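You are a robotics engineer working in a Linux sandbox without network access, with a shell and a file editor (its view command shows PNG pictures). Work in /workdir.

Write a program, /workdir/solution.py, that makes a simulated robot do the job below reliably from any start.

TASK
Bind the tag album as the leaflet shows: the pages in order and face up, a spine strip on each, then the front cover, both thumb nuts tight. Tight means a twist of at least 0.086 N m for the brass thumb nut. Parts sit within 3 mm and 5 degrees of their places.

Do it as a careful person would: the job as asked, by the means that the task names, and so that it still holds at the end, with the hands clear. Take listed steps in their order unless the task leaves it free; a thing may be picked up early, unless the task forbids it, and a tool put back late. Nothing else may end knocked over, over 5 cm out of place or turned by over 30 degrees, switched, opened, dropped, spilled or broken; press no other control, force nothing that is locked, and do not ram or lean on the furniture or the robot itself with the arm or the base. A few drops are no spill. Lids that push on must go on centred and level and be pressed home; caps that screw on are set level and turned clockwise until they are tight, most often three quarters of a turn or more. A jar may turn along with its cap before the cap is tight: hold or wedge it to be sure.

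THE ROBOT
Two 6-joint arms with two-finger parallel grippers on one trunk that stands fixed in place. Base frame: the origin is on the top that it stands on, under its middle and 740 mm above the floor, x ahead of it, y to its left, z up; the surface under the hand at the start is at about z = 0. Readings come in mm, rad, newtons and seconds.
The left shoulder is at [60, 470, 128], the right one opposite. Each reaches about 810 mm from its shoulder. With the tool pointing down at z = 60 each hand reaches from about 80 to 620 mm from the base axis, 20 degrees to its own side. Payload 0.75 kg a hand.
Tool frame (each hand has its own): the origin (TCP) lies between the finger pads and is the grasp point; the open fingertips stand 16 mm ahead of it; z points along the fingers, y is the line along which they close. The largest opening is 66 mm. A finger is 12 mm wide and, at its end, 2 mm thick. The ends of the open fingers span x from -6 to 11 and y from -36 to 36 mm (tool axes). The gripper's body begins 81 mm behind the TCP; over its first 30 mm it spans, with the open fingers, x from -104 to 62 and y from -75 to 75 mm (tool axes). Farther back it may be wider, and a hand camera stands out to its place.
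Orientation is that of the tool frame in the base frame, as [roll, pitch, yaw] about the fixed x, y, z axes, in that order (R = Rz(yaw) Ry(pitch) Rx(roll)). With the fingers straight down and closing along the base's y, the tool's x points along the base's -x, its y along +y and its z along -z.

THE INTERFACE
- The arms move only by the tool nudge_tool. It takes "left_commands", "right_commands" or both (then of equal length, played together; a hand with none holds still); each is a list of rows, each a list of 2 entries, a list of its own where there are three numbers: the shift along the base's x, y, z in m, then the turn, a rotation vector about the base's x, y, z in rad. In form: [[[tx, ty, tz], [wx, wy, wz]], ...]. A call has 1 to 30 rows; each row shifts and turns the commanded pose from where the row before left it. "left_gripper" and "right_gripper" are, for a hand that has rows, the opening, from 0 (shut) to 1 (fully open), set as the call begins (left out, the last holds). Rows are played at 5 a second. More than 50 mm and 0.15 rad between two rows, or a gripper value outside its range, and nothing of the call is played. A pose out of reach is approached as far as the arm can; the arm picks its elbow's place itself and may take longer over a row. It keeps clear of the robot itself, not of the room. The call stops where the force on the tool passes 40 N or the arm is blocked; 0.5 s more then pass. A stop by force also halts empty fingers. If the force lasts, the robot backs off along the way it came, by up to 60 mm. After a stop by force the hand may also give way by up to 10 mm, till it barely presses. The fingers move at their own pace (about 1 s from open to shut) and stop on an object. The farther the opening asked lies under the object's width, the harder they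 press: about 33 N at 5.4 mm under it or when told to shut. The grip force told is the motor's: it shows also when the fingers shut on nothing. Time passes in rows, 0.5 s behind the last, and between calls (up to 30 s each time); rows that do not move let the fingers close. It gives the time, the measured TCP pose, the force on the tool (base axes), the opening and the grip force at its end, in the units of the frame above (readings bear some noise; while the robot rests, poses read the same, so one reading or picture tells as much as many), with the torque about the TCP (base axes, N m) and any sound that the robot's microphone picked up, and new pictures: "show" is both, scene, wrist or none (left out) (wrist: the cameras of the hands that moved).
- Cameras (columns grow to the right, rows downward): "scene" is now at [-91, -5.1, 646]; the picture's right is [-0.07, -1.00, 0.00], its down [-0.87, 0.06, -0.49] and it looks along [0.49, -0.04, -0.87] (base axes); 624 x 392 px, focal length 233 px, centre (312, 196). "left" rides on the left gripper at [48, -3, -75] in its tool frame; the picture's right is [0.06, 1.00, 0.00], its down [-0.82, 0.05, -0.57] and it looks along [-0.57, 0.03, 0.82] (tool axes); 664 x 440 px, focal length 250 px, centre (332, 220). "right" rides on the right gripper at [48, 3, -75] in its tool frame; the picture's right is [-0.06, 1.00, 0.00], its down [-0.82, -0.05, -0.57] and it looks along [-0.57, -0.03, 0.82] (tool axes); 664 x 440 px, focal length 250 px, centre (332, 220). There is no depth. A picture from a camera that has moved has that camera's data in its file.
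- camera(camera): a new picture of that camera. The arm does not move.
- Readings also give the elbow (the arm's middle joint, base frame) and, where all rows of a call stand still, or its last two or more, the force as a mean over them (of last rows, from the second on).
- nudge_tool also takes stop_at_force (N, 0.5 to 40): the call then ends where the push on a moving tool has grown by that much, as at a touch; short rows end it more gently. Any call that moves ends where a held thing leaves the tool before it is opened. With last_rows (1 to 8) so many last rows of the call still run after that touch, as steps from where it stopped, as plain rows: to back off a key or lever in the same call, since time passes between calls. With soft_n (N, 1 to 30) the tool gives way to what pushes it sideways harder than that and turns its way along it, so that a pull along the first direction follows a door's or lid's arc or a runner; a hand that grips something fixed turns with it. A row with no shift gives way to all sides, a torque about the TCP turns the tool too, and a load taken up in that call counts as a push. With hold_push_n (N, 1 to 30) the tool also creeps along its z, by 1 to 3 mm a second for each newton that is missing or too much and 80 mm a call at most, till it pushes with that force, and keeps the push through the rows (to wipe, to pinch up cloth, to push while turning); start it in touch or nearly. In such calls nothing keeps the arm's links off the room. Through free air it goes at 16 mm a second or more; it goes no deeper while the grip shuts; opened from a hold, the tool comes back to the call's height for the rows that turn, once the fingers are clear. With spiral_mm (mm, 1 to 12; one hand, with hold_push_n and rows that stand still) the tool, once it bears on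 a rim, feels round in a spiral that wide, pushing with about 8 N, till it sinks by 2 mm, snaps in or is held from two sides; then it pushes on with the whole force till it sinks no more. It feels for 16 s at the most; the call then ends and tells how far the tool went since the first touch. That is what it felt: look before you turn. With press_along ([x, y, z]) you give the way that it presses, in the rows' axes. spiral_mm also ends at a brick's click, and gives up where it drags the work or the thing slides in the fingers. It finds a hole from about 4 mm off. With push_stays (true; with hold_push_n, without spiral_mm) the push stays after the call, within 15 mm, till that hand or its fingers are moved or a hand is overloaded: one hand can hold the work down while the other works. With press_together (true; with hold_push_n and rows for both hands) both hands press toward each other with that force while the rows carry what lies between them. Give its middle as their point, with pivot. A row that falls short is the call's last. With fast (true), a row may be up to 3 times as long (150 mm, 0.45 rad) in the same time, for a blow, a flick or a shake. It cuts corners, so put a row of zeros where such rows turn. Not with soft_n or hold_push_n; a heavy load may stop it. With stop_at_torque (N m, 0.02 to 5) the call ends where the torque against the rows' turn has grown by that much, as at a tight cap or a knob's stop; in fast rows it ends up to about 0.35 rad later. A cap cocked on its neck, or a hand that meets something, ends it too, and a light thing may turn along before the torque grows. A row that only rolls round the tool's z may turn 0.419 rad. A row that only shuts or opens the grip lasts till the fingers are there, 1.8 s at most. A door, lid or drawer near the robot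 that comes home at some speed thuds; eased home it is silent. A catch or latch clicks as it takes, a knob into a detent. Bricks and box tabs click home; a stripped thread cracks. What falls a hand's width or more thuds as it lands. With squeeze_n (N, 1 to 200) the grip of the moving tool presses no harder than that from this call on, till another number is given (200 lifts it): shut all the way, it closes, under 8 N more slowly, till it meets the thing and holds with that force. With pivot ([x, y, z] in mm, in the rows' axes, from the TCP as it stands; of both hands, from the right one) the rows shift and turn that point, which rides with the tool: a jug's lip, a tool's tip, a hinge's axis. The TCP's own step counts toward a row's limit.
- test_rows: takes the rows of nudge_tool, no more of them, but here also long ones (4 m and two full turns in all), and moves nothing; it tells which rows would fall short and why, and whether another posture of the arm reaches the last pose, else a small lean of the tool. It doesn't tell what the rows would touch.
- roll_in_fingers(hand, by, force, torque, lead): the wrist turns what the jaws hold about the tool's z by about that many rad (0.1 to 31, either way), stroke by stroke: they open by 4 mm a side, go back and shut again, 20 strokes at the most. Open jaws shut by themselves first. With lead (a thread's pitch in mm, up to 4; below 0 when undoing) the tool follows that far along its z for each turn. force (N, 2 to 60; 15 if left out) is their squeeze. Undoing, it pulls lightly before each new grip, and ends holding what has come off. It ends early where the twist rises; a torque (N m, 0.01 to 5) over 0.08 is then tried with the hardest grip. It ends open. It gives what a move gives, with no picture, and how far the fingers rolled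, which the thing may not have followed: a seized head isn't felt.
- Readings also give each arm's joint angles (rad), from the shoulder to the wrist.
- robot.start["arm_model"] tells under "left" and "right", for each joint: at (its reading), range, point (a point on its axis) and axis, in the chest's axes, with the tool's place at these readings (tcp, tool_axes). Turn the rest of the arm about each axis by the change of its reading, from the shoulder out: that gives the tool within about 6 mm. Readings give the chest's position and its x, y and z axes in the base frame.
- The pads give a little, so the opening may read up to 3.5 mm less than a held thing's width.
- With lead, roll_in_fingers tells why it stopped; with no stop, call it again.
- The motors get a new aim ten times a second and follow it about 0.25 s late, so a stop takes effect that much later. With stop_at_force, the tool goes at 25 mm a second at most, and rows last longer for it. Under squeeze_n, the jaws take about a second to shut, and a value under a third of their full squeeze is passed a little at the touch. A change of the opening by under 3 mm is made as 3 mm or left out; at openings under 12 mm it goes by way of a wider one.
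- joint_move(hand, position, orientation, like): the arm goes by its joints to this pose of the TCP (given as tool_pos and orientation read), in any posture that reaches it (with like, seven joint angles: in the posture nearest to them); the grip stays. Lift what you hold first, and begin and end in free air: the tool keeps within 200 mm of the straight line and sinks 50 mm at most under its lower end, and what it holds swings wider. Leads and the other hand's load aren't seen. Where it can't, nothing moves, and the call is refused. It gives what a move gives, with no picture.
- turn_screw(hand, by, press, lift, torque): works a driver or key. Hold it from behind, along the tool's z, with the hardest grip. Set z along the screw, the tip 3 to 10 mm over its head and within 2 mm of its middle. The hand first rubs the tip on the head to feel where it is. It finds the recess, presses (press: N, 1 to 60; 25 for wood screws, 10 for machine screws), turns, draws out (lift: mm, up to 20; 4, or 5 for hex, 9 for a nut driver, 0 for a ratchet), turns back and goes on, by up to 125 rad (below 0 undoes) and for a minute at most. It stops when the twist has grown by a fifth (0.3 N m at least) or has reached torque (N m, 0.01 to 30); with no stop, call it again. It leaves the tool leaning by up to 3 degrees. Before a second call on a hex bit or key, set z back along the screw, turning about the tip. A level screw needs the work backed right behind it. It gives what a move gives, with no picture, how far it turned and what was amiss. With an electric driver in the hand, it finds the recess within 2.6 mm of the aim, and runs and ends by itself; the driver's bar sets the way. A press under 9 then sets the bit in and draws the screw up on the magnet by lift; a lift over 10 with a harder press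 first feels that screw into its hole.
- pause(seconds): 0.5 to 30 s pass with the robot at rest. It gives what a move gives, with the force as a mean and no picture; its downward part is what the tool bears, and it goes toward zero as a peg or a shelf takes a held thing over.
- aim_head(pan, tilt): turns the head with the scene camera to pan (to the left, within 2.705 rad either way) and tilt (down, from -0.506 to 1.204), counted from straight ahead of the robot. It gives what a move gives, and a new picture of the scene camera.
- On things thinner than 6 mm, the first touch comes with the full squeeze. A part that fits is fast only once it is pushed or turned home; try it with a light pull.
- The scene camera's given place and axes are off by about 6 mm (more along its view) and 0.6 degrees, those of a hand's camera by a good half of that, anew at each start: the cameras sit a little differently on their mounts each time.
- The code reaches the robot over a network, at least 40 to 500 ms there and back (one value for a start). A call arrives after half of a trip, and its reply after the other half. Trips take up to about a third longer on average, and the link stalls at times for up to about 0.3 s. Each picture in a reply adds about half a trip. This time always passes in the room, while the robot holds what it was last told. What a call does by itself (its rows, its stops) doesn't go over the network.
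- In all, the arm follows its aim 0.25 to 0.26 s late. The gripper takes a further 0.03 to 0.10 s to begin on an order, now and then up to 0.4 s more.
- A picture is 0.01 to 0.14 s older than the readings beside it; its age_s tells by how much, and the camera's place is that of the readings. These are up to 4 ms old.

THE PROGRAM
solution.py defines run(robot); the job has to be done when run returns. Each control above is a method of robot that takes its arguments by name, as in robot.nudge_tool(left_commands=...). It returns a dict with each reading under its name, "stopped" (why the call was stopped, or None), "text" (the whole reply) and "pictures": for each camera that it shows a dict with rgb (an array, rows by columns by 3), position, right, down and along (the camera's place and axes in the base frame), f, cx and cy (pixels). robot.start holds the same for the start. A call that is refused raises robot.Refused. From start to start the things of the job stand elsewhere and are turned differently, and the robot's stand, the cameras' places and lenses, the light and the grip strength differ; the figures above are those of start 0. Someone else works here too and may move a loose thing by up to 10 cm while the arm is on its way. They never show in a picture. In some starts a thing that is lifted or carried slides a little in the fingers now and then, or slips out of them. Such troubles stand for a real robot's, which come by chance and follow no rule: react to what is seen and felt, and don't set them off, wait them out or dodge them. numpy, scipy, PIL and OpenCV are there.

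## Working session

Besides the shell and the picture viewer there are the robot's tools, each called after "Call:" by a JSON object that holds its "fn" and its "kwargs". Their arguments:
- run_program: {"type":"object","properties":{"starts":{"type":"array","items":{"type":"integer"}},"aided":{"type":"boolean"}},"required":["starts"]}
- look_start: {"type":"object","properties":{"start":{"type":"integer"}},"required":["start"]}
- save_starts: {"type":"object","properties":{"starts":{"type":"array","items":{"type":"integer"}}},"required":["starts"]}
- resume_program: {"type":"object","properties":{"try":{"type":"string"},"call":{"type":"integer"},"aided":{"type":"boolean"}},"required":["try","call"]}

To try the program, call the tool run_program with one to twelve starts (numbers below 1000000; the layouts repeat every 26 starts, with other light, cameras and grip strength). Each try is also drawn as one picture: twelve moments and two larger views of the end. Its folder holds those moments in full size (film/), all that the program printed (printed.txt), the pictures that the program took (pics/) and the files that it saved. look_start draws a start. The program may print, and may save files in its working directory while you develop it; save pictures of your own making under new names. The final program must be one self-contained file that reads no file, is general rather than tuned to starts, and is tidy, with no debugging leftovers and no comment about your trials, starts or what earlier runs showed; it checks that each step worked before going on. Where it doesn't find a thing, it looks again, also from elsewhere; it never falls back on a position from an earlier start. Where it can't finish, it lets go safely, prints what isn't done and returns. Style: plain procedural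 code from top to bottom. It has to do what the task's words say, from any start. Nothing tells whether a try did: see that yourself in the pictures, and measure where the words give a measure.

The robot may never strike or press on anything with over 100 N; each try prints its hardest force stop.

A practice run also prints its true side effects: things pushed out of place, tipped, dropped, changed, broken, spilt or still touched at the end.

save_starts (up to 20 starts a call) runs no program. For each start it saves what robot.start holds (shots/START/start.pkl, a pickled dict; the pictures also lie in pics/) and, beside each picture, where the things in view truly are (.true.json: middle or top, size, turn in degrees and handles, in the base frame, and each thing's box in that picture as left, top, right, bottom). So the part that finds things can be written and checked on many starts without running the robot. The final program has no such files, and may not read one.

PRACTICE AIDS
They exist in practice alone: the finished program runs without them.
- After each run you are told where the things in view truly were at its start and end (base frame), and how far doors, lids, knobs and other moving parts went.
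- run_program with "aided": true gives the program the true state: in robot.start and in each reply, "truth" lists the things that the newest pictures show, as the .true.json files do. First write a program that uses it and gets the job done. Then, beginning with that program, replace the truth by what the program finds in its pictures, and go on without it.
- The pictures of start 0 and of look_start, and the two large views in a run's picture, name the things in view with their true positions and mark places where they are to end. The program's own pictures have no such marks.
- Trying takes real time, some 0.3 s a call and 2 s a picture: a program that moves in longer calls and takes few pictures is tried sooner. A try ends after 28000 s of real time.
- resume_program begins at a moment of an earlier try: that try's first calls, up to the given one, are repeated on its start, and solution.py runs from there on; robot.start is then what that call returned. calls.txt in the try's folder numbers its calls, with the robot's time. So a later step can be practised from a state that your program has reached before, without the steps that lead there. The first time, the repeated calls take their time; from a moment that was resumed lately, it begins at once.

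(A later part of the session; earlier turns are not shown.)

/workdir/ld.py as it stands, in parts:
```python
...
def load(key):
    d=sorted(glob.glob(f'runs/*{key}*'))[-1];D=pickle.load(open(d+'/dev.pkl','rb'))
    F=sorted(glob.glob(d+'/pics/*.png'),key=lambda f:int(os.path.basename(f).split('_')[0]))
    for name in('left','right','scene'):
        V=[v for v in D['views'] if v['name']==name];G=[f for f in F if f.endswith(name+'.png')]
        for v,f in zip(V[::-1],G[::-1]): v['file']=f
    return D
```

Call:
{"fn": "run_program", "kwargs": {"starts": [19,20], "aided": true}}

```text
start 19: the program ran to its end; ended at 2423 s after 896 calls; force stops 0; side effects: none; picture: runs/056_start19/film.png
truly, at the start (base frame, mm): album back with two posts middle [305.0, -74.0, 23.0], turned -63.0 degrees; black spine strip middle [285.0, -403.0, 16.0], turned -96.0 degrees; teal tag page middle [389.0, 129.0, 17.0], turned -86.0 degrees; black spine strip middle [327.0, -407.0, 16.0], turned -96.0 degrees; cream tag page middle [294.0, 283.0, 17.0], turned -86.0 degrees; black spine strip middle [369.0, -411.0, 16.0], turned -96.0 degrees; red tag page middle [379.0, 289.0, 17.0], turned -86.0 degrees; black spine strip middle [411.0, -415.0, 16.0], turned -96.0 degrees; blue tag page middle [303.0, 124.0, 17.0], turned -86.0 degrees; album front cover middle [406.0, -254.0, 16.0], turned -96.0 degrees; brass thumb nut middle [319.0, -213.0, 13.0], turned -96.0 degrees; brass thumb nut middle [301.0, -264.0, 13.0], turned 1.0 degrees; tag page board middle [341.0, 206.0, 7.0], turned -86.0 degrees; tag album leaflet middle [610.0, 44.0, 133.0], turned -100.0 degrees; album parts board middle [356.0, -329.0, 7.0], turned -96.0 degrees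; napkin middle [300.0, -603.0, 20.0], its own corners [[291.0, -515.0, 1.0], [278.0, -585.0, 6.0], [290.0, -707.0, 1.0], [381.0, -543.0, 1.0]], 24% lying open
truly, at the end (base frame, mm): album back with two posts middle [155.0, 5.0, 23.0], turned -90.0 degrees; black spine strip middle [172.0, 6.0, 14.0], turned -90.0 degrees; teal tag page middle [155.0, 5.0, 12.0], turned -89.0 degrees; black spine strip middle [327.0, -407.0, 16.0], turned -96.0 degrees; cream tag page middle [182.0, 102.0, 27.0], turned -84.0 degrees; black spine strip middle [369.0, -411.0, 16.0], turned -96.0 degrees; red tag page middle [379.0, 289.0, 17.0], turned -86.0 degrees; black spine strip middle [411.0, -415.0, 16.0], turned -96.0 degrees; blue tag page middle [303.0, 124.0, 17.0], turned -86.0 degrees; album front cover middle [406.0, -254.0, 16.0], turned -96.0 degrees; brass thumb nut middle [319.0, -213.0, 13.0], turned -96.0 degrees; brass thumb nut middle [301.0, -264.0, 13.0], turned 1.0 degrees; rumpled yellow t-shirt middle [290.0, 524.0, 28.0], its own corners (two of the hem, then the upper outer ends) [[227.0, 542.0, 2.0], [256.0, 455.0, 2.0], [286.0, 428.0, 1.0], [246.0, 606.0, 1.0]], the middle of its top edge [389.0, 503.0, 2.0], 20% lying open; napkin middle [300.0, -603.0, 20.0], its own corners [[291.0, -515.0, 1.0], [278.0, -585.0, 6.0], [290.0, -707.0, 1.0], [381.0, -543.0, 1.0]], 24% lying open; album parts board middle [356.0, -329.0, 7.0], turned -96.0 degrees; tag page board middle [341.0, 206.0, 7.0], turned -86.0 degrees
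trying again: dropped
trying again: dropped
trying again: dropped
trying again: the strip had to be laid better
trying again: dropped
trying again: the cream page is not to be seen
trying again: the back is not between the fingers
trying again: the back is not between the fingers
trying again: the back is not between the fingers
trying again: the back is not between the fingers
trying again: the back is not between the fingers
trying again: the back is not between the fingers
trying again: the cream page is not to be seen
trying again: the cream page is not to be seen
trying again: the cream page is not to be seen
trying again: the cream page is not to be seen
Not done: binding the cream page (layer 3), binding the strip (layer 4), binding the red page (layer 5), binding the strip (layer 6), binding the blue page (layer 7), binding the strip (layer 8), binding the cover (layer 9), setting on the right nut, tightening the right nut, setting on the left nut, tightening the left nut

start 20: the program ran to its end; ended at 3600 s after 1801 calls; force stops 0; side effects: none; picture: runs/056_start20/film.png
truly, at the start (base frame, mm): album back with two posts middle [318.0, 28.0, 23.0], turned 37.0 degrees; black spine strip middle [271.0, -354.0, 16.0], turned -98.0 degrees; teal tag page middle [387.0, 195.0, 17.0], turned -91.0 degrees; black spine strip middle [312.0, -360.0, 16.0], turned -98.0 degrees; cream tag page middle [304.0, 356.0, 17.0], turned -91.0 degrees; black spine strip middle [354.0, -366.0, 16.0], turned -98.0 degrees; red tag page middle [390.0, 355.0, 17.0], turned -91.0 degrees; black spine strip middle [395.0, -372.0, 16.0], turned -98.0 degrees; blue tag page middle [301.0, 196.0, 17.0], turned -91.0 degrees; album front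 cover middle [398.0, -211.0, 16.0], turned -98.0 degrees; brass thumb nut middle [313.0, -166.0, 13.0], turned -98.0 degrees; brass thumb nut middle [297.0, -222.0, 13.0], turned 68.0 degrees; album parts board middle [344.0, -284.0, 7.0], turned -98.0 degrees; tag page board middle [345.0, 276.0, 7.0], turned -91.0 degrees; tag album leaflet middle [605.0, 93.0, 133.0], turned -81.0 degrees
truly, at the end (base frame, mm): album back with two posts middle [161.0, -4.0, 23.0], turned -94.0 degrees; black spine strip middle [150.0, -21.0, 16.0], turned -90.0 degrees; teal tag page middle [160.0, -5.0, 12.0], turned -94.0 degrees; cream tag page middle [161.0, -5.0, 21.0], turned -94.0 degrees; red tag page middle [161.0, -4.0, 27.0], turned -94.0 degrees; blue tag page middle [161.0, -4.0, 33.0], turned -94.0 degrees; album front cover middle [398.0, -211.0, 16.0], turned -98.0 degrees; brass thumb nut middle [313.0, -166.0, 13.0], turned -98.0 degrees; brass thumb nut middle [297.0, -221.0, 13.0], turned 68.0 degrees; napkin middle [300.0, -553.0, 20.0], its own corners [[291.0, -465.0, 1.0], [278.0, -535.0, 6.0], [290.0, -657.0, 1.0], [381.0, -493.0, 1.0]], 24% lying open; tag page board middle [354.0, 277.0, 7.0], turned -88.0 degrees; album parts board middle [344.0, -284.0, 7.0], turned -98.0 degrees; rumpled yellow t-shirt middle [290.0, 574.0, 28.0], its own corners (two of the hem, then the upper outer ends) [[227.0, 592.0, 2.0], [255.0, 505.0, 2.0], [286.0, 478.0, 1.0], [246.0, 656.0, 1.0]], the middle of its top edge [389.0, 553.0, 2.0], 20% lying open; red ribbon reel middle [625.0, -450.0, 12.0], turned -90.0 degrees
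trying again: dropped
trying again: dropped
trying again: dropped
trying again: the strip is not between the fingers
trying again: dropped
trying again: the left arm was stopped: stopped in row 6 (left hand): the held thing left the tool; the commanded pose is now the measured one
trying again: dropped
trying again: dropped
trying again: the red page is not between the fingers
trying again: the red page had to be laid better
trying again: dropped
trying again: dropped
trying again: the blue page is not between the fingers
trying again: the blue page had to be laid better
trying again: the strip is not to be seen
trying again: the strip is not to be seen
trying again: the strip is not to be seen
trying again: the strip is not to be seen
trying again: the strip is not to be seen
trying again: the strip is not to be seen
trying again: the strip is not to be seen
trying again: the strip is not to be seen
trying again: the strip is not to be seen
trying again: the strip is not to be seen
timeError('time limit')
                                      ^^^^^^^^^^^^^^^^^^^^^^^^^^^^^^^^
RuntimeError: time limit
```

```bash
cd /workdir; for d in runs/056*; do echo "## $d"; grep "DROP\|CHECK.*True\|ASIDE\|DRAG\|TURNED\|ROLLED\|\(bind\|set_nut\|set_up_album\|regain_album\) TROUBLE\|Error" $d/dev.txt | grep -v "TROUBLE dropped\|laid better" | sed -E 's/(CHECK.*True).*/\1/' | cut -c1-210; done
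```

```text
## runs/056_start19
[41] DROP back (153.2 2.7 29.3 | 179.60 0.07 -90.33) [([154.0, 1.0, 23.0], -90.0, 0)]
[125] DROP teal page (133.4 13.6 62.3 | -179.92 -0.85 89.78) [([133.0, 14.0, 12.0], -90.0, 0)]
[175] CHECK ('teal page', 0) True
[193] DROP strip (186.5 -107.8 79.6 | 179.76 -0.86 -91.45) [([201.0, -151.0, 2.0], -92.0, 0), ([327.0, -407.0, 16.0], -96.0, 0), ([369.0, -411.0, 16.0], -96.0, 0), ([411.0, -415.0, 16.0], -96.0, 0)]
[237] ASIDE strip (202.6 -151.5 3.0 | -0.37 0.07 -92.13)
[284] CHECK ('strip', 1) True
[302] DROP cream page (143.7 31.1 77.4 | 179.91 -0.78 90.85) [([182.0, 98.0, 28.0], -83.0, 23)]
[411] bind TROUBLE the cream page is not to be seen
[421] regain_album TROUBLE the back is not between the fingers
[434] regain_album TROUBLE the back is not between the fingers
[447] regain_album TROUBLE the back is not between the fingers
[460] regain_album TROUBLE the back is not between the fingers
[473] regain_album TROUBLE the back is not between the fingers
[489] regain_album TROUBLE the back is not between the fingers
[595] bind TROUBLE the cream page is not to be seen
[694] bind TROUBLE the cream page is not to be seen
[793] bind TROUBLE the cream page is not to be seen
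[895] bind TROUBLE the cream page is not to be seen
## runs/056_start20
[42] DROP back (270.9 16.0 82.7 | -179.89 0.48 125.13) [([283.0, 19.0, 23.0], 108.0, 0)]
[120] DROP teal page (141.2 13.1 72.5 | 179.67 -0.17 85.30) [([136.0, 13.0, 12.0], -96.0, 0)]
[177] CHECK ('teal page', 0) True
[195] DROP strip (164.3 -9.9 77.2 | -179.68 0.09 -95.04) [([162.0, -15.0, 16.0], -96.0, 14), ([312.0, -360.0, 16.0], -98.0, 0), ([354.0, -366.0, 16.0], -98.0, 0), ([395.0, -372.0, 16.0], -98.0, 0)]
[229] bind TROUBLE the strip is not between the fingers
[281] CHECK ('strip', 1) True
[299] DROP cream page (211.6 165.6 78.7 | -179.41 -0.30 87.44) [([246.0, 237.0, 12.0], -89.0, 19)]
[330] bind TROUBLE the left arm was stopped: stopped in row 6 (left hand): the held thing left the tool; the commanded pose is now the measured one
[789] CHECK ('cream page', 2) True
[806] DROP strip (174.0 -26.1 79.3 | -179.27 -0.90 -94.90) [([152.0, -19.0, 17.0], -92.0, 0), ([312.0, -360.0, 16.0], -98.0, 0), ([213.0, -95.0, 2.0], -95.0, 0)]
[868] CHECK ('strip', 3) True
[886] DROP red page (149.9 11.2 78.2 | 178.98 -0.43 84.97) [([214.0, 72.0, 14.0], -86.0, 24), ([625.0, -450.0, 12.0], -90.0, 0)]
[912] bind TROUBLE the red page is not between the fingers
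[948] DRAGGED red page (218.0 75.9 14.1 | -24.02 -0.02 -85.13) to (256.4 134.1 83.4 | -178.62 36.54 95.63)
[1009] CHECK ('red page', 4) True
[1034] DROP strip (174.2 -36.1 76.6 | -179.68 -1.17 -95.78) [([151.0, -20.0, 16.0], -93.0, 0), ([202.0, -108.0, 2.0], -96.0, 0)]
[1099] CHECK ('strip', 5) True
[1118] DROP blue page (152.7 19.7 80.0 | -179.92 -0.27 84.65) [([219.0, 80.0, 9.0], -75.0, 13)]
[1150] bind TROUBLE the blue page is not between the fingers
[1185] DRAGGED blue page (223.7 78.9 3.8 | 0.05 -0.23 -91.16) to (268.6 129.0 84.6 | -179.01 38.55 89.13)
[1243] CHECK ('blue page', 6) True
[1289] bind TROUBLE the strip is not to be seen
[1341] bind TROUBLE the strip is not to be seen
[1393] bind TROUBLE the strip is not to be seen
[1447] bind TROUBLE the strip is not to be seen
[1498] bind TROUBLE the strip is not to be seen
[1549] bind TROUBLE the strip is not to be seen
[1600] bind TROUBLE the strip is not to be seen
[1655] bind TROUBLE the strip is not to be seen
[1707] bind TROUBLE the strip is not to be seen
[1759] bind TROUBLE the strip is not to be seen
    if r.get('time_s', 0) > _D.limit: raise RuntimeError('time limit')
RuntimeError: time limit
```

```bash
cd /workdir; ls runs | tail -3; awk -F'[][]' '($2>=195 && $2<=281)' runs/056_start20/dev.txt | grep -v "  fit" | cut -c1-170; python3 - <<'E'
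import pickle
D=pickle.load(open('/workdir/runs/056_start20/dev.pkl','rb'))
print([(v['n'],v['name']) for v in D['views'] if 195<v['n']<345])
E
```

```text
055_start25
056_start19
056_start20
[195] DROP strip (164.3 -9.9 77.2 | -179.68 0.09 -95.04) [([162.0, -15.0, 16.0], -96.0, 14), ([312.0, -360.0, 16.0], -98.0, 0), ([354.0, -366.0, 16.0], -98.0, 0), ([395.0
[195] step_down TROUBLE dropped
[195] descend TROUBLE dropped
[195] bind TROUBLE dropped
[199] == regain_album []
[201]   posts [1.24 1.31] [0.69 0.66 0.  ] 0.19
[203]   posts [1.56 1.31] [ 0.08 -0.08  0.  ] 0.12
[203] CHECK ('strip', 1) False (163.1 3.4 9.0 | 0.00 0.00 -94.50)
[203] == bind [strip 1]
[205]   measure strip [(166.2 -11.9 17.5 | 3.74 0.47 83.94) 0.92]
[207]   measure strip [(166.4 -11.9 17.2 | 1.93 0.90 83.93) 0.89]
[220]   descend False z 28.2 [ 0.18  0.5  -2.48] [0.4  0.52 0.26] F [1.0, 1.3, 3.4]
[228]   descend False z 28.2 [ 0.78  0.17 -2.23] [0.38 0.23 0.21] F [-2.2, 0.9, 6.1]
[229]    opening 2.0
[229] pick TROUBLE the strip is not between the fingers
[229] bind TROUBLE the strip is not between the fingers
[233] == regain_album []
[235]   posts [1.2 1.3] [1.35 1.03 0.  ] 0.00
[237]   posts [1.44 1.33] [-0.39 -0.26  0.  ] 0.19
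[237] CHECK ('strip', 1) False (163.8 2.3 9.0 | 0.00 0.00 -94.32)
[237] == bind [strip 1]
[241]   measure strip [(55.9 -17.0 16.4 | -0.03 -0.19 92.83) 0.27]
[241]   measure strip [(34.1 -43.0 21.3 | 0.50 -2.28 27.88) 0.19]
[241]   measure strip [(176.5 -74.6 21.0 | -0.06 -0.02 -4.29) 0.17]
[241]   measure strip [(168.5 -30.1 16.3 | 0.11 0.05 92.02) 0.00]
[241]   measure strip [(37.8 -9.9 17.2 | -0.03 0.03 88.47) 0.15]
[241]   measure strip [(202.7 -76.3 17.2 | 0.03 0.02 175.72) 0.00]
[244] survey strip [(350, -366), (308, -360), (119, -393), (146, -453), (128, -531), (392, -369)]
[246]   measure strip [(360.6 -361.5 16.7 | 0.07 -0.44 81.84) 0.85]
[254]   descend True z 27.7 [-0.51 -0.65 -0.58] [0.55 0.19 0.03] F [1.3, -0.5, 2.4]
[255]    opening 15.0
[262]   descend True z 71.6 [ 0.47 -0.14 -0.05] [0.02 0.09 0.45] F [1.2, 2.0, 2.0]
[263]   held strip (4.5 -0.0 10.9 | -179.16 -1.04 0.07) opening 15.0 grip 17.0
[263]   posts [1.45 1.55] [2.09 0.31 0.  ] -0.19
[272]   descend True z 54.3 [ 1.01  0.98 -0.22] [ 0.59 -0.27 -0.17] F [-0.5, 0.8, 1.1]
[273]   held strip (4.9 0.0 10.5 | -179.63 -1.03 0.08) opening 15.0 grip 17.5
[277]   descend True z 29.2 [0.04 0.07 0.9 ] [-0.19 -0.42 -0.13] F [-1.0, -1.9, 2.2]
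[281]   posts [1.53 1.75] [ 0.06 -2.16  0.  ] -0.21
[281] CHECK ('strip', 1) True (161.8 0.3 9.0 | 0.00 0.00 -94.72)
[281] == bind [cream page 2]
[(201, 'left'), (203, 'left'), (205, 'left'), (207, 'left'), (208, 'left'), (235, 'left'), (237, 'left'), (241, 'right'), (244, 'scene'), (246, 'right'), (247, 'right'), (263, 'right'), (273, 'right'), (281, 'right'), (284, 'scene'), (286, 'left'), (287, 'left'), (304, 'left'), (306, 'left'), (308, 'left'), (310, 'left'), (312, 'left'), (314, 'left'), (316, 'scene'), (318, 'left'), (319, 'left'), (335, 'left'), (337, 'left'), (339, 'left'), (340, 'left')]
```

```bash
cd /workdir; awk -F'[][]' '($2>=302 && $2<=330) || ($2>=408 && $2<=436) || ($2>=488 && $2<=506)' runs/056_start19/dev.txt | grep -v "  fit" | cut -c1-170; python3 - <<'E'
import pickle
D=pickle.load(open('/workdir/runs/056_start19/dev.pkl','rb'))
print([(v['n'],v['name']) for v in D['views'] if 295<v['n']<440])
E
```

```text
[302] DROP cream page (143.7 31.1 77.4 | 179.91 -0.78 90.85) [([182.0, 98.0, 28.0], -83.0, 23)]
[302] go TROUBLE dropped
[302] bind TROUBLE dropped
[306] == regain_album []
[309]   posts [0.13 1.43] [-9.    0.85  0.  ] -2.18
[311]   measure teal page [(156.0 2.4 11.7 | -0.14 -0.33 -89.44) 0.00]
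[311]   measure teal page [(100.8 -39.0 10.2 | 1.41 0.46 0.87) 0.49]
[314] survey teal page [(158, 0)]
[317]   measure teal page [(156.0 1.4 12.3 | 1.03 0.18 -89.24) 0.00]
[319]   measure teal page [(156.0 1.4 13.0 | 0.16 -0.74 -89.11) 0.00]
[319]   measure teal page [(100.0 38.6 13.1 | -3.80 -1.08 0.45) 0.53]
[321]   measure teal page [(154.2 -22.7 3.0 | -3.84 -14.24 -86.05) 0.00]
[321]   measure teal page [(100.1 -34.9 12.6 | -0.11 0.47 0.62) 0.46]
[409]   measure cream page [(311.8 40.7 22.4 | -3.62 -20.69 161.01) 0.24]
[409]   measure cream page [(382.4 193.4 -7.0 | -1.84 11.96 2.02) 0.44]
[409]   measure cream page [(368.9 149.6 13.2 | 0.76 -3.30 115.42) 0.00]
[409]   measure cream page [(207.6 155.9 21.9 | 47.50 5.49 -4.08) 0.26]
[409]   measure cream page [(439.9 256.3 18.7 | -0.01 -0.19 67.24) 0.15]
[411]   measure cream page [(296.5 -31.9 16.8 | 0.38 0.06 73.21) 0.09]
[411]   measure cream page [(369.0 33.1 18.6 | -27.13 -7.98 100.71) 0.00]
[411]   measure cream page [(221.4 60.2 19.3 | -1.08 -2.13 -30.22) 0.21]
[411]   measure cream page [(335.6 -111.3 21.7 | 1.50 18.85 -47.62) 0.23]
[411]   measure cream page [(465.6 62.7 19.9 | 4.98 -1.47 -178.10) 0.24]
[411]   measure cream page [(260.8 96.8 17.3 | -0.05 -0.30 -106.78) 0.00]
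[411] find TROUBLE the cream page is not to be seen
[411] bind TROUBLE the cream page is not to be seen
[412] == regain_album []
[415]   posts [0.82 1.4 ] [ 0.78 -5.22  0.  ] 6.10
[420]   descend False z 17.7 [  1.81   0.16 -12.66] [0.03 0.16 0.04] F [-0.5, 4.2, 2.7]
[421]    opening 66.1
[421] pick TROUBLE the back is not between the fingers
[421] regain_album TROUBLE the back is not between the fingers
[425] == regain_album []
[428]   posts [0.87 1.28] [ 0.5  -1.76  0.  ] 1.67
[433]   descend False z 17.7 [  0.56   1.46 -12.94] [ 0.44  0.31 -0.31] F [0.3, 1.1, 2.9]
[434]    opening 66.1
[434] pick TROUBLE the back is not between the fingers
[434] regain_album TROUBLE the back is not between the fingers
[488]   descend False z 17.7 [  0.19  -1.17 -12.54] [-0.33  0.24  0.52] F [0.2, 0.0, 6.9]
[489]    opening 66.1
[489] pick TROUBLE the back is not between the fingers
[489] regain_album TROUBLE the back is not between the fingers
[492] == regain_album []
[494]   posts [0.12 1.63] [-3.24 -1.28  0.  ] 2.43
[496]   measure teal page [(156.4 3.3 12.9 | 1.83 -0.22 -89.26) 0.00]
[496]   measure teal page [(100.7 -35.4 10.0 | -0.03 -2.16 0.82) 0.00]
[496]   measure teal page [(100.2 42.5 9.8 | -1.32 -1.18 0.57) 0.00]
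[498] survey teal page [(158, 0)]
[501]   measure teal page [(156.2 3.2 12.3 | 0.10 0.03 -89.22) 0.00]
[501]   measure teal page [(100.2 -35.3 14.0 | -0.05 -1.19 0.37) 0.00]
[501]   measure teal page [(100.0 42.1 10.5 | -1.90 -1.76 -0.06) 0.51]
[503]   measure teal page [(156.3 3.3 12.8 | 0.07 -0.62 -89.10) 0.00]
[503]   measure teal page [(99.8 42.3 11.6 | -3.59 -0.72 0.33) 0.50]
[505]   measure teal page [(156.3 -36.0 12.3 | -0.18 -0.51 90.91) 0.64]
[505]   measure teal page [(100.0 -33.8 12.4 | -0.23 -0.37 0.75) 0.46]
[(309, 'left'), (311, 'left'), (314, 'scene'), (317, 'right'), (319, 'right'), (321, 'right'), (323, 'right'), (325, 'right'), (327, 'right'), (329, 'right'), (331, 'right'), (333, 'right'), (336, 'left'), (338, 'left'), (340, 'left'), (342, 'left'), (344, 'left'), (346, 'left'), (348, 'left'), (350, 'left'), (352, 'left'), (354, 'left'), (356, 'left'), (358, 'scene'), (360, 'left'), (362, 'left'), (364, 'left'), (367, 'right'), (370, 'left'), (372, 'left'), (374, 'left'), (377, 'right'), (379, 'right'), (381, 'right'), (383, 'right'), (385, 'right'), (387, 'right'), (389, 'right'), (391, 'right'), (393, 'right'), (397, 'left'), (399, 'left'), (401, 'left'), (403, 'left'), (405, 'left'), (407, 'left'), (409, 'left'), (411, 'left'), (415, 'left'), (428, 'left')]
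```

```bash
cd /workdir; ls; wc -l src/*.py; cat mk.sh
```

```text
an1.py
an2.py
an3.py
an4.py
an5.py
an6.py
an7.py
held.sh
ins.py
kin5.pkl
ld.py
lf.py
mk.sh
mkexp.py
mont.py
off.py
picks.py
pics
plot.py
rect.py
runs
sh.py
shots
sm.sh
solution.py
src
src_030
src_033
src_042
src_047
src_054
src_bak1
st.py
start0
t1.py
t2.py
t3.py
tab.py
vis0.py
  124 src/a_head.py
  209 src/b_arm.py
  337 src/c_eye.py
  734 src/d_job.py
   35 src/e1.py
   14 src/e10.py
   74 src/e2.py
   56 src/e2lib.py
   76 src/e3.py
   51 src/e4.py
    6 src/e5.py
    3 src/e6.py
   25 src/e7.py
   18 src/e8.py
   17 src/e9.py
   21 src/stress.py
   21 src/t_id.py
   34 src/t_motion.py
  117 src/z_dev.py
 1972 total
#!/bin/bash
# mk.sh [extra]: development build; mk.sh final: the clean file
cd /workdir
if [ "$1" = final ]; then cat src/a_head.py src/b_arm.py src/c_eye.py src/d_job.py > solution.py
else cat src/a_head.py src/b_arm.py src/c_eye.py src/d_job.py src/z_dev.py $1 > solution.py; fi
python3 -c "import ast;ast.parse(open('/workdir/solution.py').read())"
```

```bash
cd /workdir; cat src/a_head.py src/b_arm.py
```

```text
"""Binds the tag album: pages and spine strips onto the posts, then the cover and both thumb nuts.

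Lengths are in mm and angles in rad. Poses are 4 x 4 matrices. A part's frame lies in the middle
of its top face, x along it, y towards its spine, z up. The album's frame is that of its back.
"""
from types import SimpleNamespace

import cv2
import numpy as np
from scipy.optimize import least_squares
from scipy.spatial.transform import Rotation

DEG = np.pi / 180

# The robot
JOINTS = [0, 1, 3, 4, 5, 6]
FRICTION = np.array([0.004, 0.012, 0.005, 0.0025, 0.0, 0.005])  # how far each joint trails its aim
FULL_OPENING = 66.0
FINGERTIP = 16.0
PAD_MIDDLE = 3.0
TIPS = np.array((PAD_MIDDLE, 0, FINGERTIP))
TIP_CORNER = np.array((9.0, 0, 15.7))
GRIPPER_ENDS = np.array([(0, -75, -96), (0, 75, -96)])
TRUNK_RADIUS = 52.0
CAMERA_TURN = {"left": (-28.08, -26.44, 83.57), "right": (-26.86, -28.55, 90.16)}  # degrees
FINGER = np.array([(14.36, 13.13, -10), (9.18, 1.97, 15.66), (7.4, 0.13, 15.44), (-0.59, 0.19, 15.66),
                   (-22.3, 6.16, -45)])  # a shut finger's outline as the hand's camera sees it

# The album, as the leaflet shows it
ORDER = ["teal page", "strip", "cream page", "strip", "red page", "strip", "blue page", "strip", "cover"]
POSTS = np.array([(-42.0, 17.0), (42.0, 17.0)])
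POST_RADIUS = 2.5
FLAT_RADIUS = 1.55
POST_HEIGHT = 36.0
BACK_TOP = 9.0
RAIL_TOP = 14.0
BOARD_TOP = 6.0
LAYER = 3.0
COVER_TOP = LAYER * len(ORDER)
NUT_HEIGHT = 13.0
NUT_SINKS = 3.7  # how far a nut slips onto its post before the thread takes
NUT_TRAVEL = 4.8  # how far it is then screwed down to the cover
PITCH = 0.8
TIGHT = 0.16  # N m: well over the 0.086 asked for, because the wrist feels a twist only roughly

# Bounds of log(red / green), log(blue / green), their sum and log(green), each less that of the table
COLOURS = {
    "teal": ((-1.2, -0.16, -9, -0.9), (-0.25, 0.14, 9, 0.4)),
    "cream": ((-0.15, -0.1, -9, 0.0), (0.05, 0.25, 9, 2.0)),
    "red": ((0.42, -0.25, -9, -1.4), (1.3, 0.08, 9, 0.1)),
    "blue": ((-0.7, 0.22, -9, -1.2), (-0.17, 0.7, 9, 0.2)),
    "brown": ((0.18, -0.33, 0.03, -1.8), (0.42, -0.02, 9, -0.6)),
    "black": ((-0.15, -0.08, -9, -3.0), (0.1, 0.3, 9, -1.1)),
    "brass": ((-0.05, -3.0, -9, -1.0), (0.6, -0.55, 9, 1.0)),
}

job = SimpleNamespace()


class Trouble(Exception):
    """A step could not be finished."""


# ---------------------------------------------------------------- poses

def frame(position=(0, 0, 0), turn=(0, 0, 0)):
    pose = np.eye(4)
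    pose[:3, :3] = cv2.Rodrigues(np.array(turn, float))[0]
    pose[:3, 3] = position
    return pose


def shift(x=0.0, y=0.0, z=0.0):
    return frame((x, y, z))


def lying(x, y, z, yaw):
    return frame((x, y, z), (0, 0, yaw))


def pointing_down(x, y, z, yaw):
    return lying(x, y, z, yaw) @ frame(turn=(0, np.pi, 0))


def spin(angle):
    return frame(turn=(0, 0, angle))


def yaw_of(pose):
    return np.arctan2(pose[1, 0], pose[0, 0])


def tilt_of(pose):
    return np.arccos(np.clip(pose[2, 2], -1, 1))


def levelled(pose):
    return lying(*pose[:3, 3], yaw_of(pose))


def wrap(angle):
    return (angle + np.pi) % (2 * np.pi) - np.pi


def inverse(pose):
    return np.linalg.inv(pose)


def carry(pose, points):
    return np.asarray(points, float) @ pose[:3, :3].T + pose[:3, 3]


def length(vectors):
    return np.linalg.norm(vectors, axis=-1)


def gap(goal, pose):
    """The shift and the turn, in the outer frame's axes, that lead from pose to goal."""
    turn = Rotation.from_matrix(goal[:3, :3] @ pose[:3, :3].T).as_rotvec()
    return np.r_[goal[:3, 3] - pose[:3, 3], turn]


def apart(pose, other):
    return length(pose[:2, 3] - other[:2, 3])


# ---------------------------------------------------------------- arms

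def make_arm(name, start):
    model = start["arm_model"][name]
    side = 1 if name == "left" else -1
    chest = np.array(start["chest position"], float)
    axes = np.array(model["axis"], float)[JOINTS]
    arm = SimpleNamespace(
        name=name, side=side, at=np.array(model["at"])[JOINTS], axes=axes / length(axes)[:, None],
        home=frame(model["tcp"] + chest, Rotation.from_matrix(np.transpose(model["tool_axes"])).as_rotvec()),
        points=np.array(model["point"])[JOINTS] + chest, limits=np.array(model["range"])[JOINTS],
        mount=frame((48, -3 * side, -75), np.array(CAMERA_TURN[name]) * DEG), table_tone=np.zeros(4),
        offsets=np.zeros(6), sag=np.zeros(6), lean=np.zeros(6), load=None, upright=None)
    read_arm(arm, start)
    arm.aim = arm.q
    return arm


def chain(arm, q):
    """The tool's pose and its Jacobian at these joint angles."""
    pose, axes, points = np.eye(4), [], []
    for axis, point, angle in zip(arm.axes, arm.points, q - arm.at):
        axes.append(pose[:3, :3] @ axis)
        points.append(carry(pose, point))
        link = frame(turn=axis * angle)
        link[:3, 3] = point - link[:3, :3] @ point
        pose = pose @ link
    pose = pose @ arm.home
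    return pose, np.vstack([np.cross(axes, pose[:3, 3] - np.array(points)).T, np.transpose(axes)])


def solve(arm, goal, q):
    """The joint angles near q that give this tool pose."""
    for _ in range(60):
        pose, jacobian = chain(arm, q)
        step = np.linalg.lstsq(jacobian, gap(goal, pose), rcond=1e-7)[0]
        q = q + step / max(1, np.abs(step).max() / 0.3)
        if np.abs(step).max() < 1e-5:
            break
    return q


def joints_for(arm, goal):
    """The joint readings at which the tool truly has this pose, or None if it is out of reach."""
    q = solve(arm, goal, arm.q + arm.offsets)
    missed = np.abs(gap(goal, chain(arm, q)[0])).max() > 0.05
    q = q - arm.offsets
    q[5] = wrap(q[5])
    cramped = length(goal[:2, 3] - arm.points[0, :2]) < 180
    if missed or cramped or np.any(q < arm.limits[:, 0] + 0.04) or np.any(q > arm.limits[:, 1] - 0.04):
        return None
    return q


def tool(arm):
    return chain(arm, arm.q + arm.offsets)[0]


def read_arm(arm, reply):
    told = frame(reply[arm.name + "_tool_pos"],
                 Rotation.from_euler("xyz", reply[arm.name + "_orientation"]).as_rotvec())
    arm.q = solve(arm, told, np.array(reply[arm.name + "_joint angles"])[JOINTS])
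    arm.opening = reply[arm.name + "_grip_width"]


def note(reply):
    job.reply = reply
    for arm in job.arms:
        read_arm(arm, reply)
    return reply


def play(arm, aims, **options):
    """Sends joint aims as rows. Tells why the motion was stopped, if it was."""
    for first in range(0, len(aims), 30):
        part = aims[first:first + 30]
        poses = [chain(arm, q)[0] for q in [arm.aim] + part]
        steps = [gap(after, before) for before, after in zip(poses, poses[1:])]
        rows = [[(step[:3] / 1000).tolist(), step[3:].tolist()] for step in steps]
        reply = note(job.robot.nudge_tool(**{arm.name + "_commands": rows}, **options))
        arm.aim = part[-1]
        if reply["stopped"]:
            for each in job.arms:
                each.aim = each.q
            return reply["stopped"]
    return None


def move(arm, aims, **options):
    stopped = play(arm, aims + aims[-1:], **options)
    if stopped:
        raise Trouble(f"the {arm.name} arm was stopped: {stopped}")
    if np.abs(arm.aim - arm.q).max() > 0.13:
        swing(arm, tool(arm), arm.q)
        raise Trouble(f"the {arm.name} arm fell short")


def plan(arm, goals, pace):
    """Joint readings along straight lines through the goals, easing in and out of each."""
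    path, start = [], arm.q
    for goal in goals:
        end = joints_for(arm, goal)
        if end is None:
            raise Trouble(f"the {arm.name} hand cannot reach {goal[:3, 3].round()}")
        origin = chain(arm, start + arm.offsets)[0][:3, 3]
        rows = max(length(goal[:3, 3] - origin) / pace, np.abs(end - start).sum() / 0.2,
                   abs(end[5] - start[5]) / 0.085)
        count = int(np.ceil(1.3 * rows)) + 1
        speed = np.minimum(1, np.minimum(np.arange(1, count + 1), np.arange(count, 0, -1)) / (1 + count / 5))
        for share in np.cumsum(speed) / speed.sum():
            q = start + share * (end - start) + arm.offsets
            pose = chain(arm, q)[0]
            pose[:3, 3] = origin + share * (goal[:3, 3] - origin)
            path.append(solve(arm, pose, q) - arm.offsets)
        start = end
    return path


def go(arm, *goals, pace=35, **options):
    """Moves through the goals, with each joint's aim led ahead by its friction."""
    aims, turned, last = [], arm.q, arm.q
    moved = np.zeros(6, bool)
    for q in plan(arm, goals, pace):
        way = np.sign(q - last)
        arm.lean = np.where(np.abs(q - turned) > 0.002, way, arm.lean)
        turned = np.where(way == arm.lean, q, turned)
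        moved |= np.abs(q - arm.q) > 0.02
        aims.append(q + arm.sag + arm.lean * FRICTION)
        last = q
    move(arm, aims, **options)
    arm.sag = np.where(moved, arm.aim - arm.q - arm.lean * FRICTION, arm.sag)


def miss_at(arm, goal, point):
    """How far a point of the tool is from where it is to be."""
    pose = tool(arm)
    return np.r_[carry(goal, point) - carry(pose, point), gap(goal, pose)[3:]]


def step_down(arm, miss, point, drop, within):
    """One step of a descent. The wrist makes up for errors too small to move the big joints for."""
    pose, jacobian = chain(arm, arm.q + arm.offsets)
    jacobian[:3] += np.cross(jacobian[3:].T, pose[:3, :3] @ point).T
    levers = np.maximum(length(jacobian[:3].T), 45)
    fix = np.linalg.solve(jacobian, miss * (1, 1, 0, 1, 1, 1))
    large = np.abs(fix) * levers > 2.5
    fix[:3] *= (large[0], large[1:3].any(), large[1:3].any())
    flat = [0, 1, 5]
    fix[3:] = np.linalg.solve(jacobian[flat, 3:], miss[flat] - jacobian[flat, :3] @ fix[:3])
    fix[[3, 5]] *= (np.abs(fix) * levers > 0.7 * within)[[3, 5]]
    step = 0.6 * fix + np.linalg.solve(jacobian, (0, 0, -drop, 0, 0, 0))
    lean = np.where(np.abs(step) * levers > 0.15, np.sign(step), arm.lean)
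    aim = arm.aim + step + (lean - arm.lean) * FRICTION
    arm.lean = lean
    rows = int(max(drop / 4, np.abs(aim - arm.aim).sum() / 0.1)) + 1
    move(arm, list(np.linspace(arm.aim, aim, rows + 1)[1:]))


def descend(arm, goal, point=(0, 0, 0), within=1.0, gate=7.0):
    """Comes steadily down on the goal, lined up from the gate's height on. Tells whether it got there."""
    waits, owed, push, touching = 0, 0.0, 0.0, arm.aim
    while owed < 9 and push < 13:
        miss = miss_at(arm, goal, point)
        height = -miss[2]
        if height < 0.7:
            return True
        drop = np.clip(0.7 * (height - gate), min(2.2, height + 0.3), 12)
        if max(length(miss[:2]), abs(miss[5]) * 45) > within and abs(height - gate) < 2.5 and waits < 7:
            drop, waits = 0.3, waits + 1
        step_down(arm, miss, point, drop, within)
        sunk = height + miss_at(arm, goal, point)[2]
        owed = max(0, owed + drop - sunk)
        push = job.reply[arm.name + "_ft_force"][2] * (owed > 1)
        touching = arm.aim if (owed < 3 or sunk > 2) and push < 13 else touching
    move(arm, [(arm.aim + touching) / 2, touching])
    return False


def swing(arm, goal, like):
    """Goes to a pose by the joints, in the posture nearest to like."""
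    q = solve(arm, goal, like) - arm.offsets
    pose = chain(arm, q)[0]
    reply = note(job.robot.joint_move(hand=arm.name, position=pose[:3, 3].tolist(), like=np.insert(q, 2, 0).tolist(),
                                      orientation=Rotation.from_matrix(pose[:3, :3]).as_euler("xyz").tolist()))
    arm.aim, arm.sag, arm.lean = arm.q if reply["stopped"] else q, np.zeros(6), np.zeros(6)
    if reply["stopped"]:
        raise Trouble(f"the {arm.name} arm was stopped: {reply['stopped']}")


def relax(arm):
    """Takes the lead for friction off the joints' aims, so that nothing drags the hand one way."""
    aim, arm.lean = arm.aim - arm.lean * FRICTION, np.zeros(6)
    move(arm, [aim])


def circling(arm, centre, angle):
    """Joint aims that turn the tool about the upright line through a point."""
    pose, start = tool(arm), arm.q + arm.offsets
    aims, q = [], start
    for turn in np.linspace(0, angle, int(abs(angle) / 0.14) + 2)[1:]:
        q = solve(arm, frame(centre) @ spin(turn) @ frame(-centre) @ pose, q)
        aims.append(arm.aim + q - start)
    return aims


def set_grip(arm, opening, squeeze=200):
    play(arm, [arm.aim] * 4, squeeze_n=squeeze, **{arm.name + "_gripper": min(1.0, opening / FULL_OPENING)})
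```

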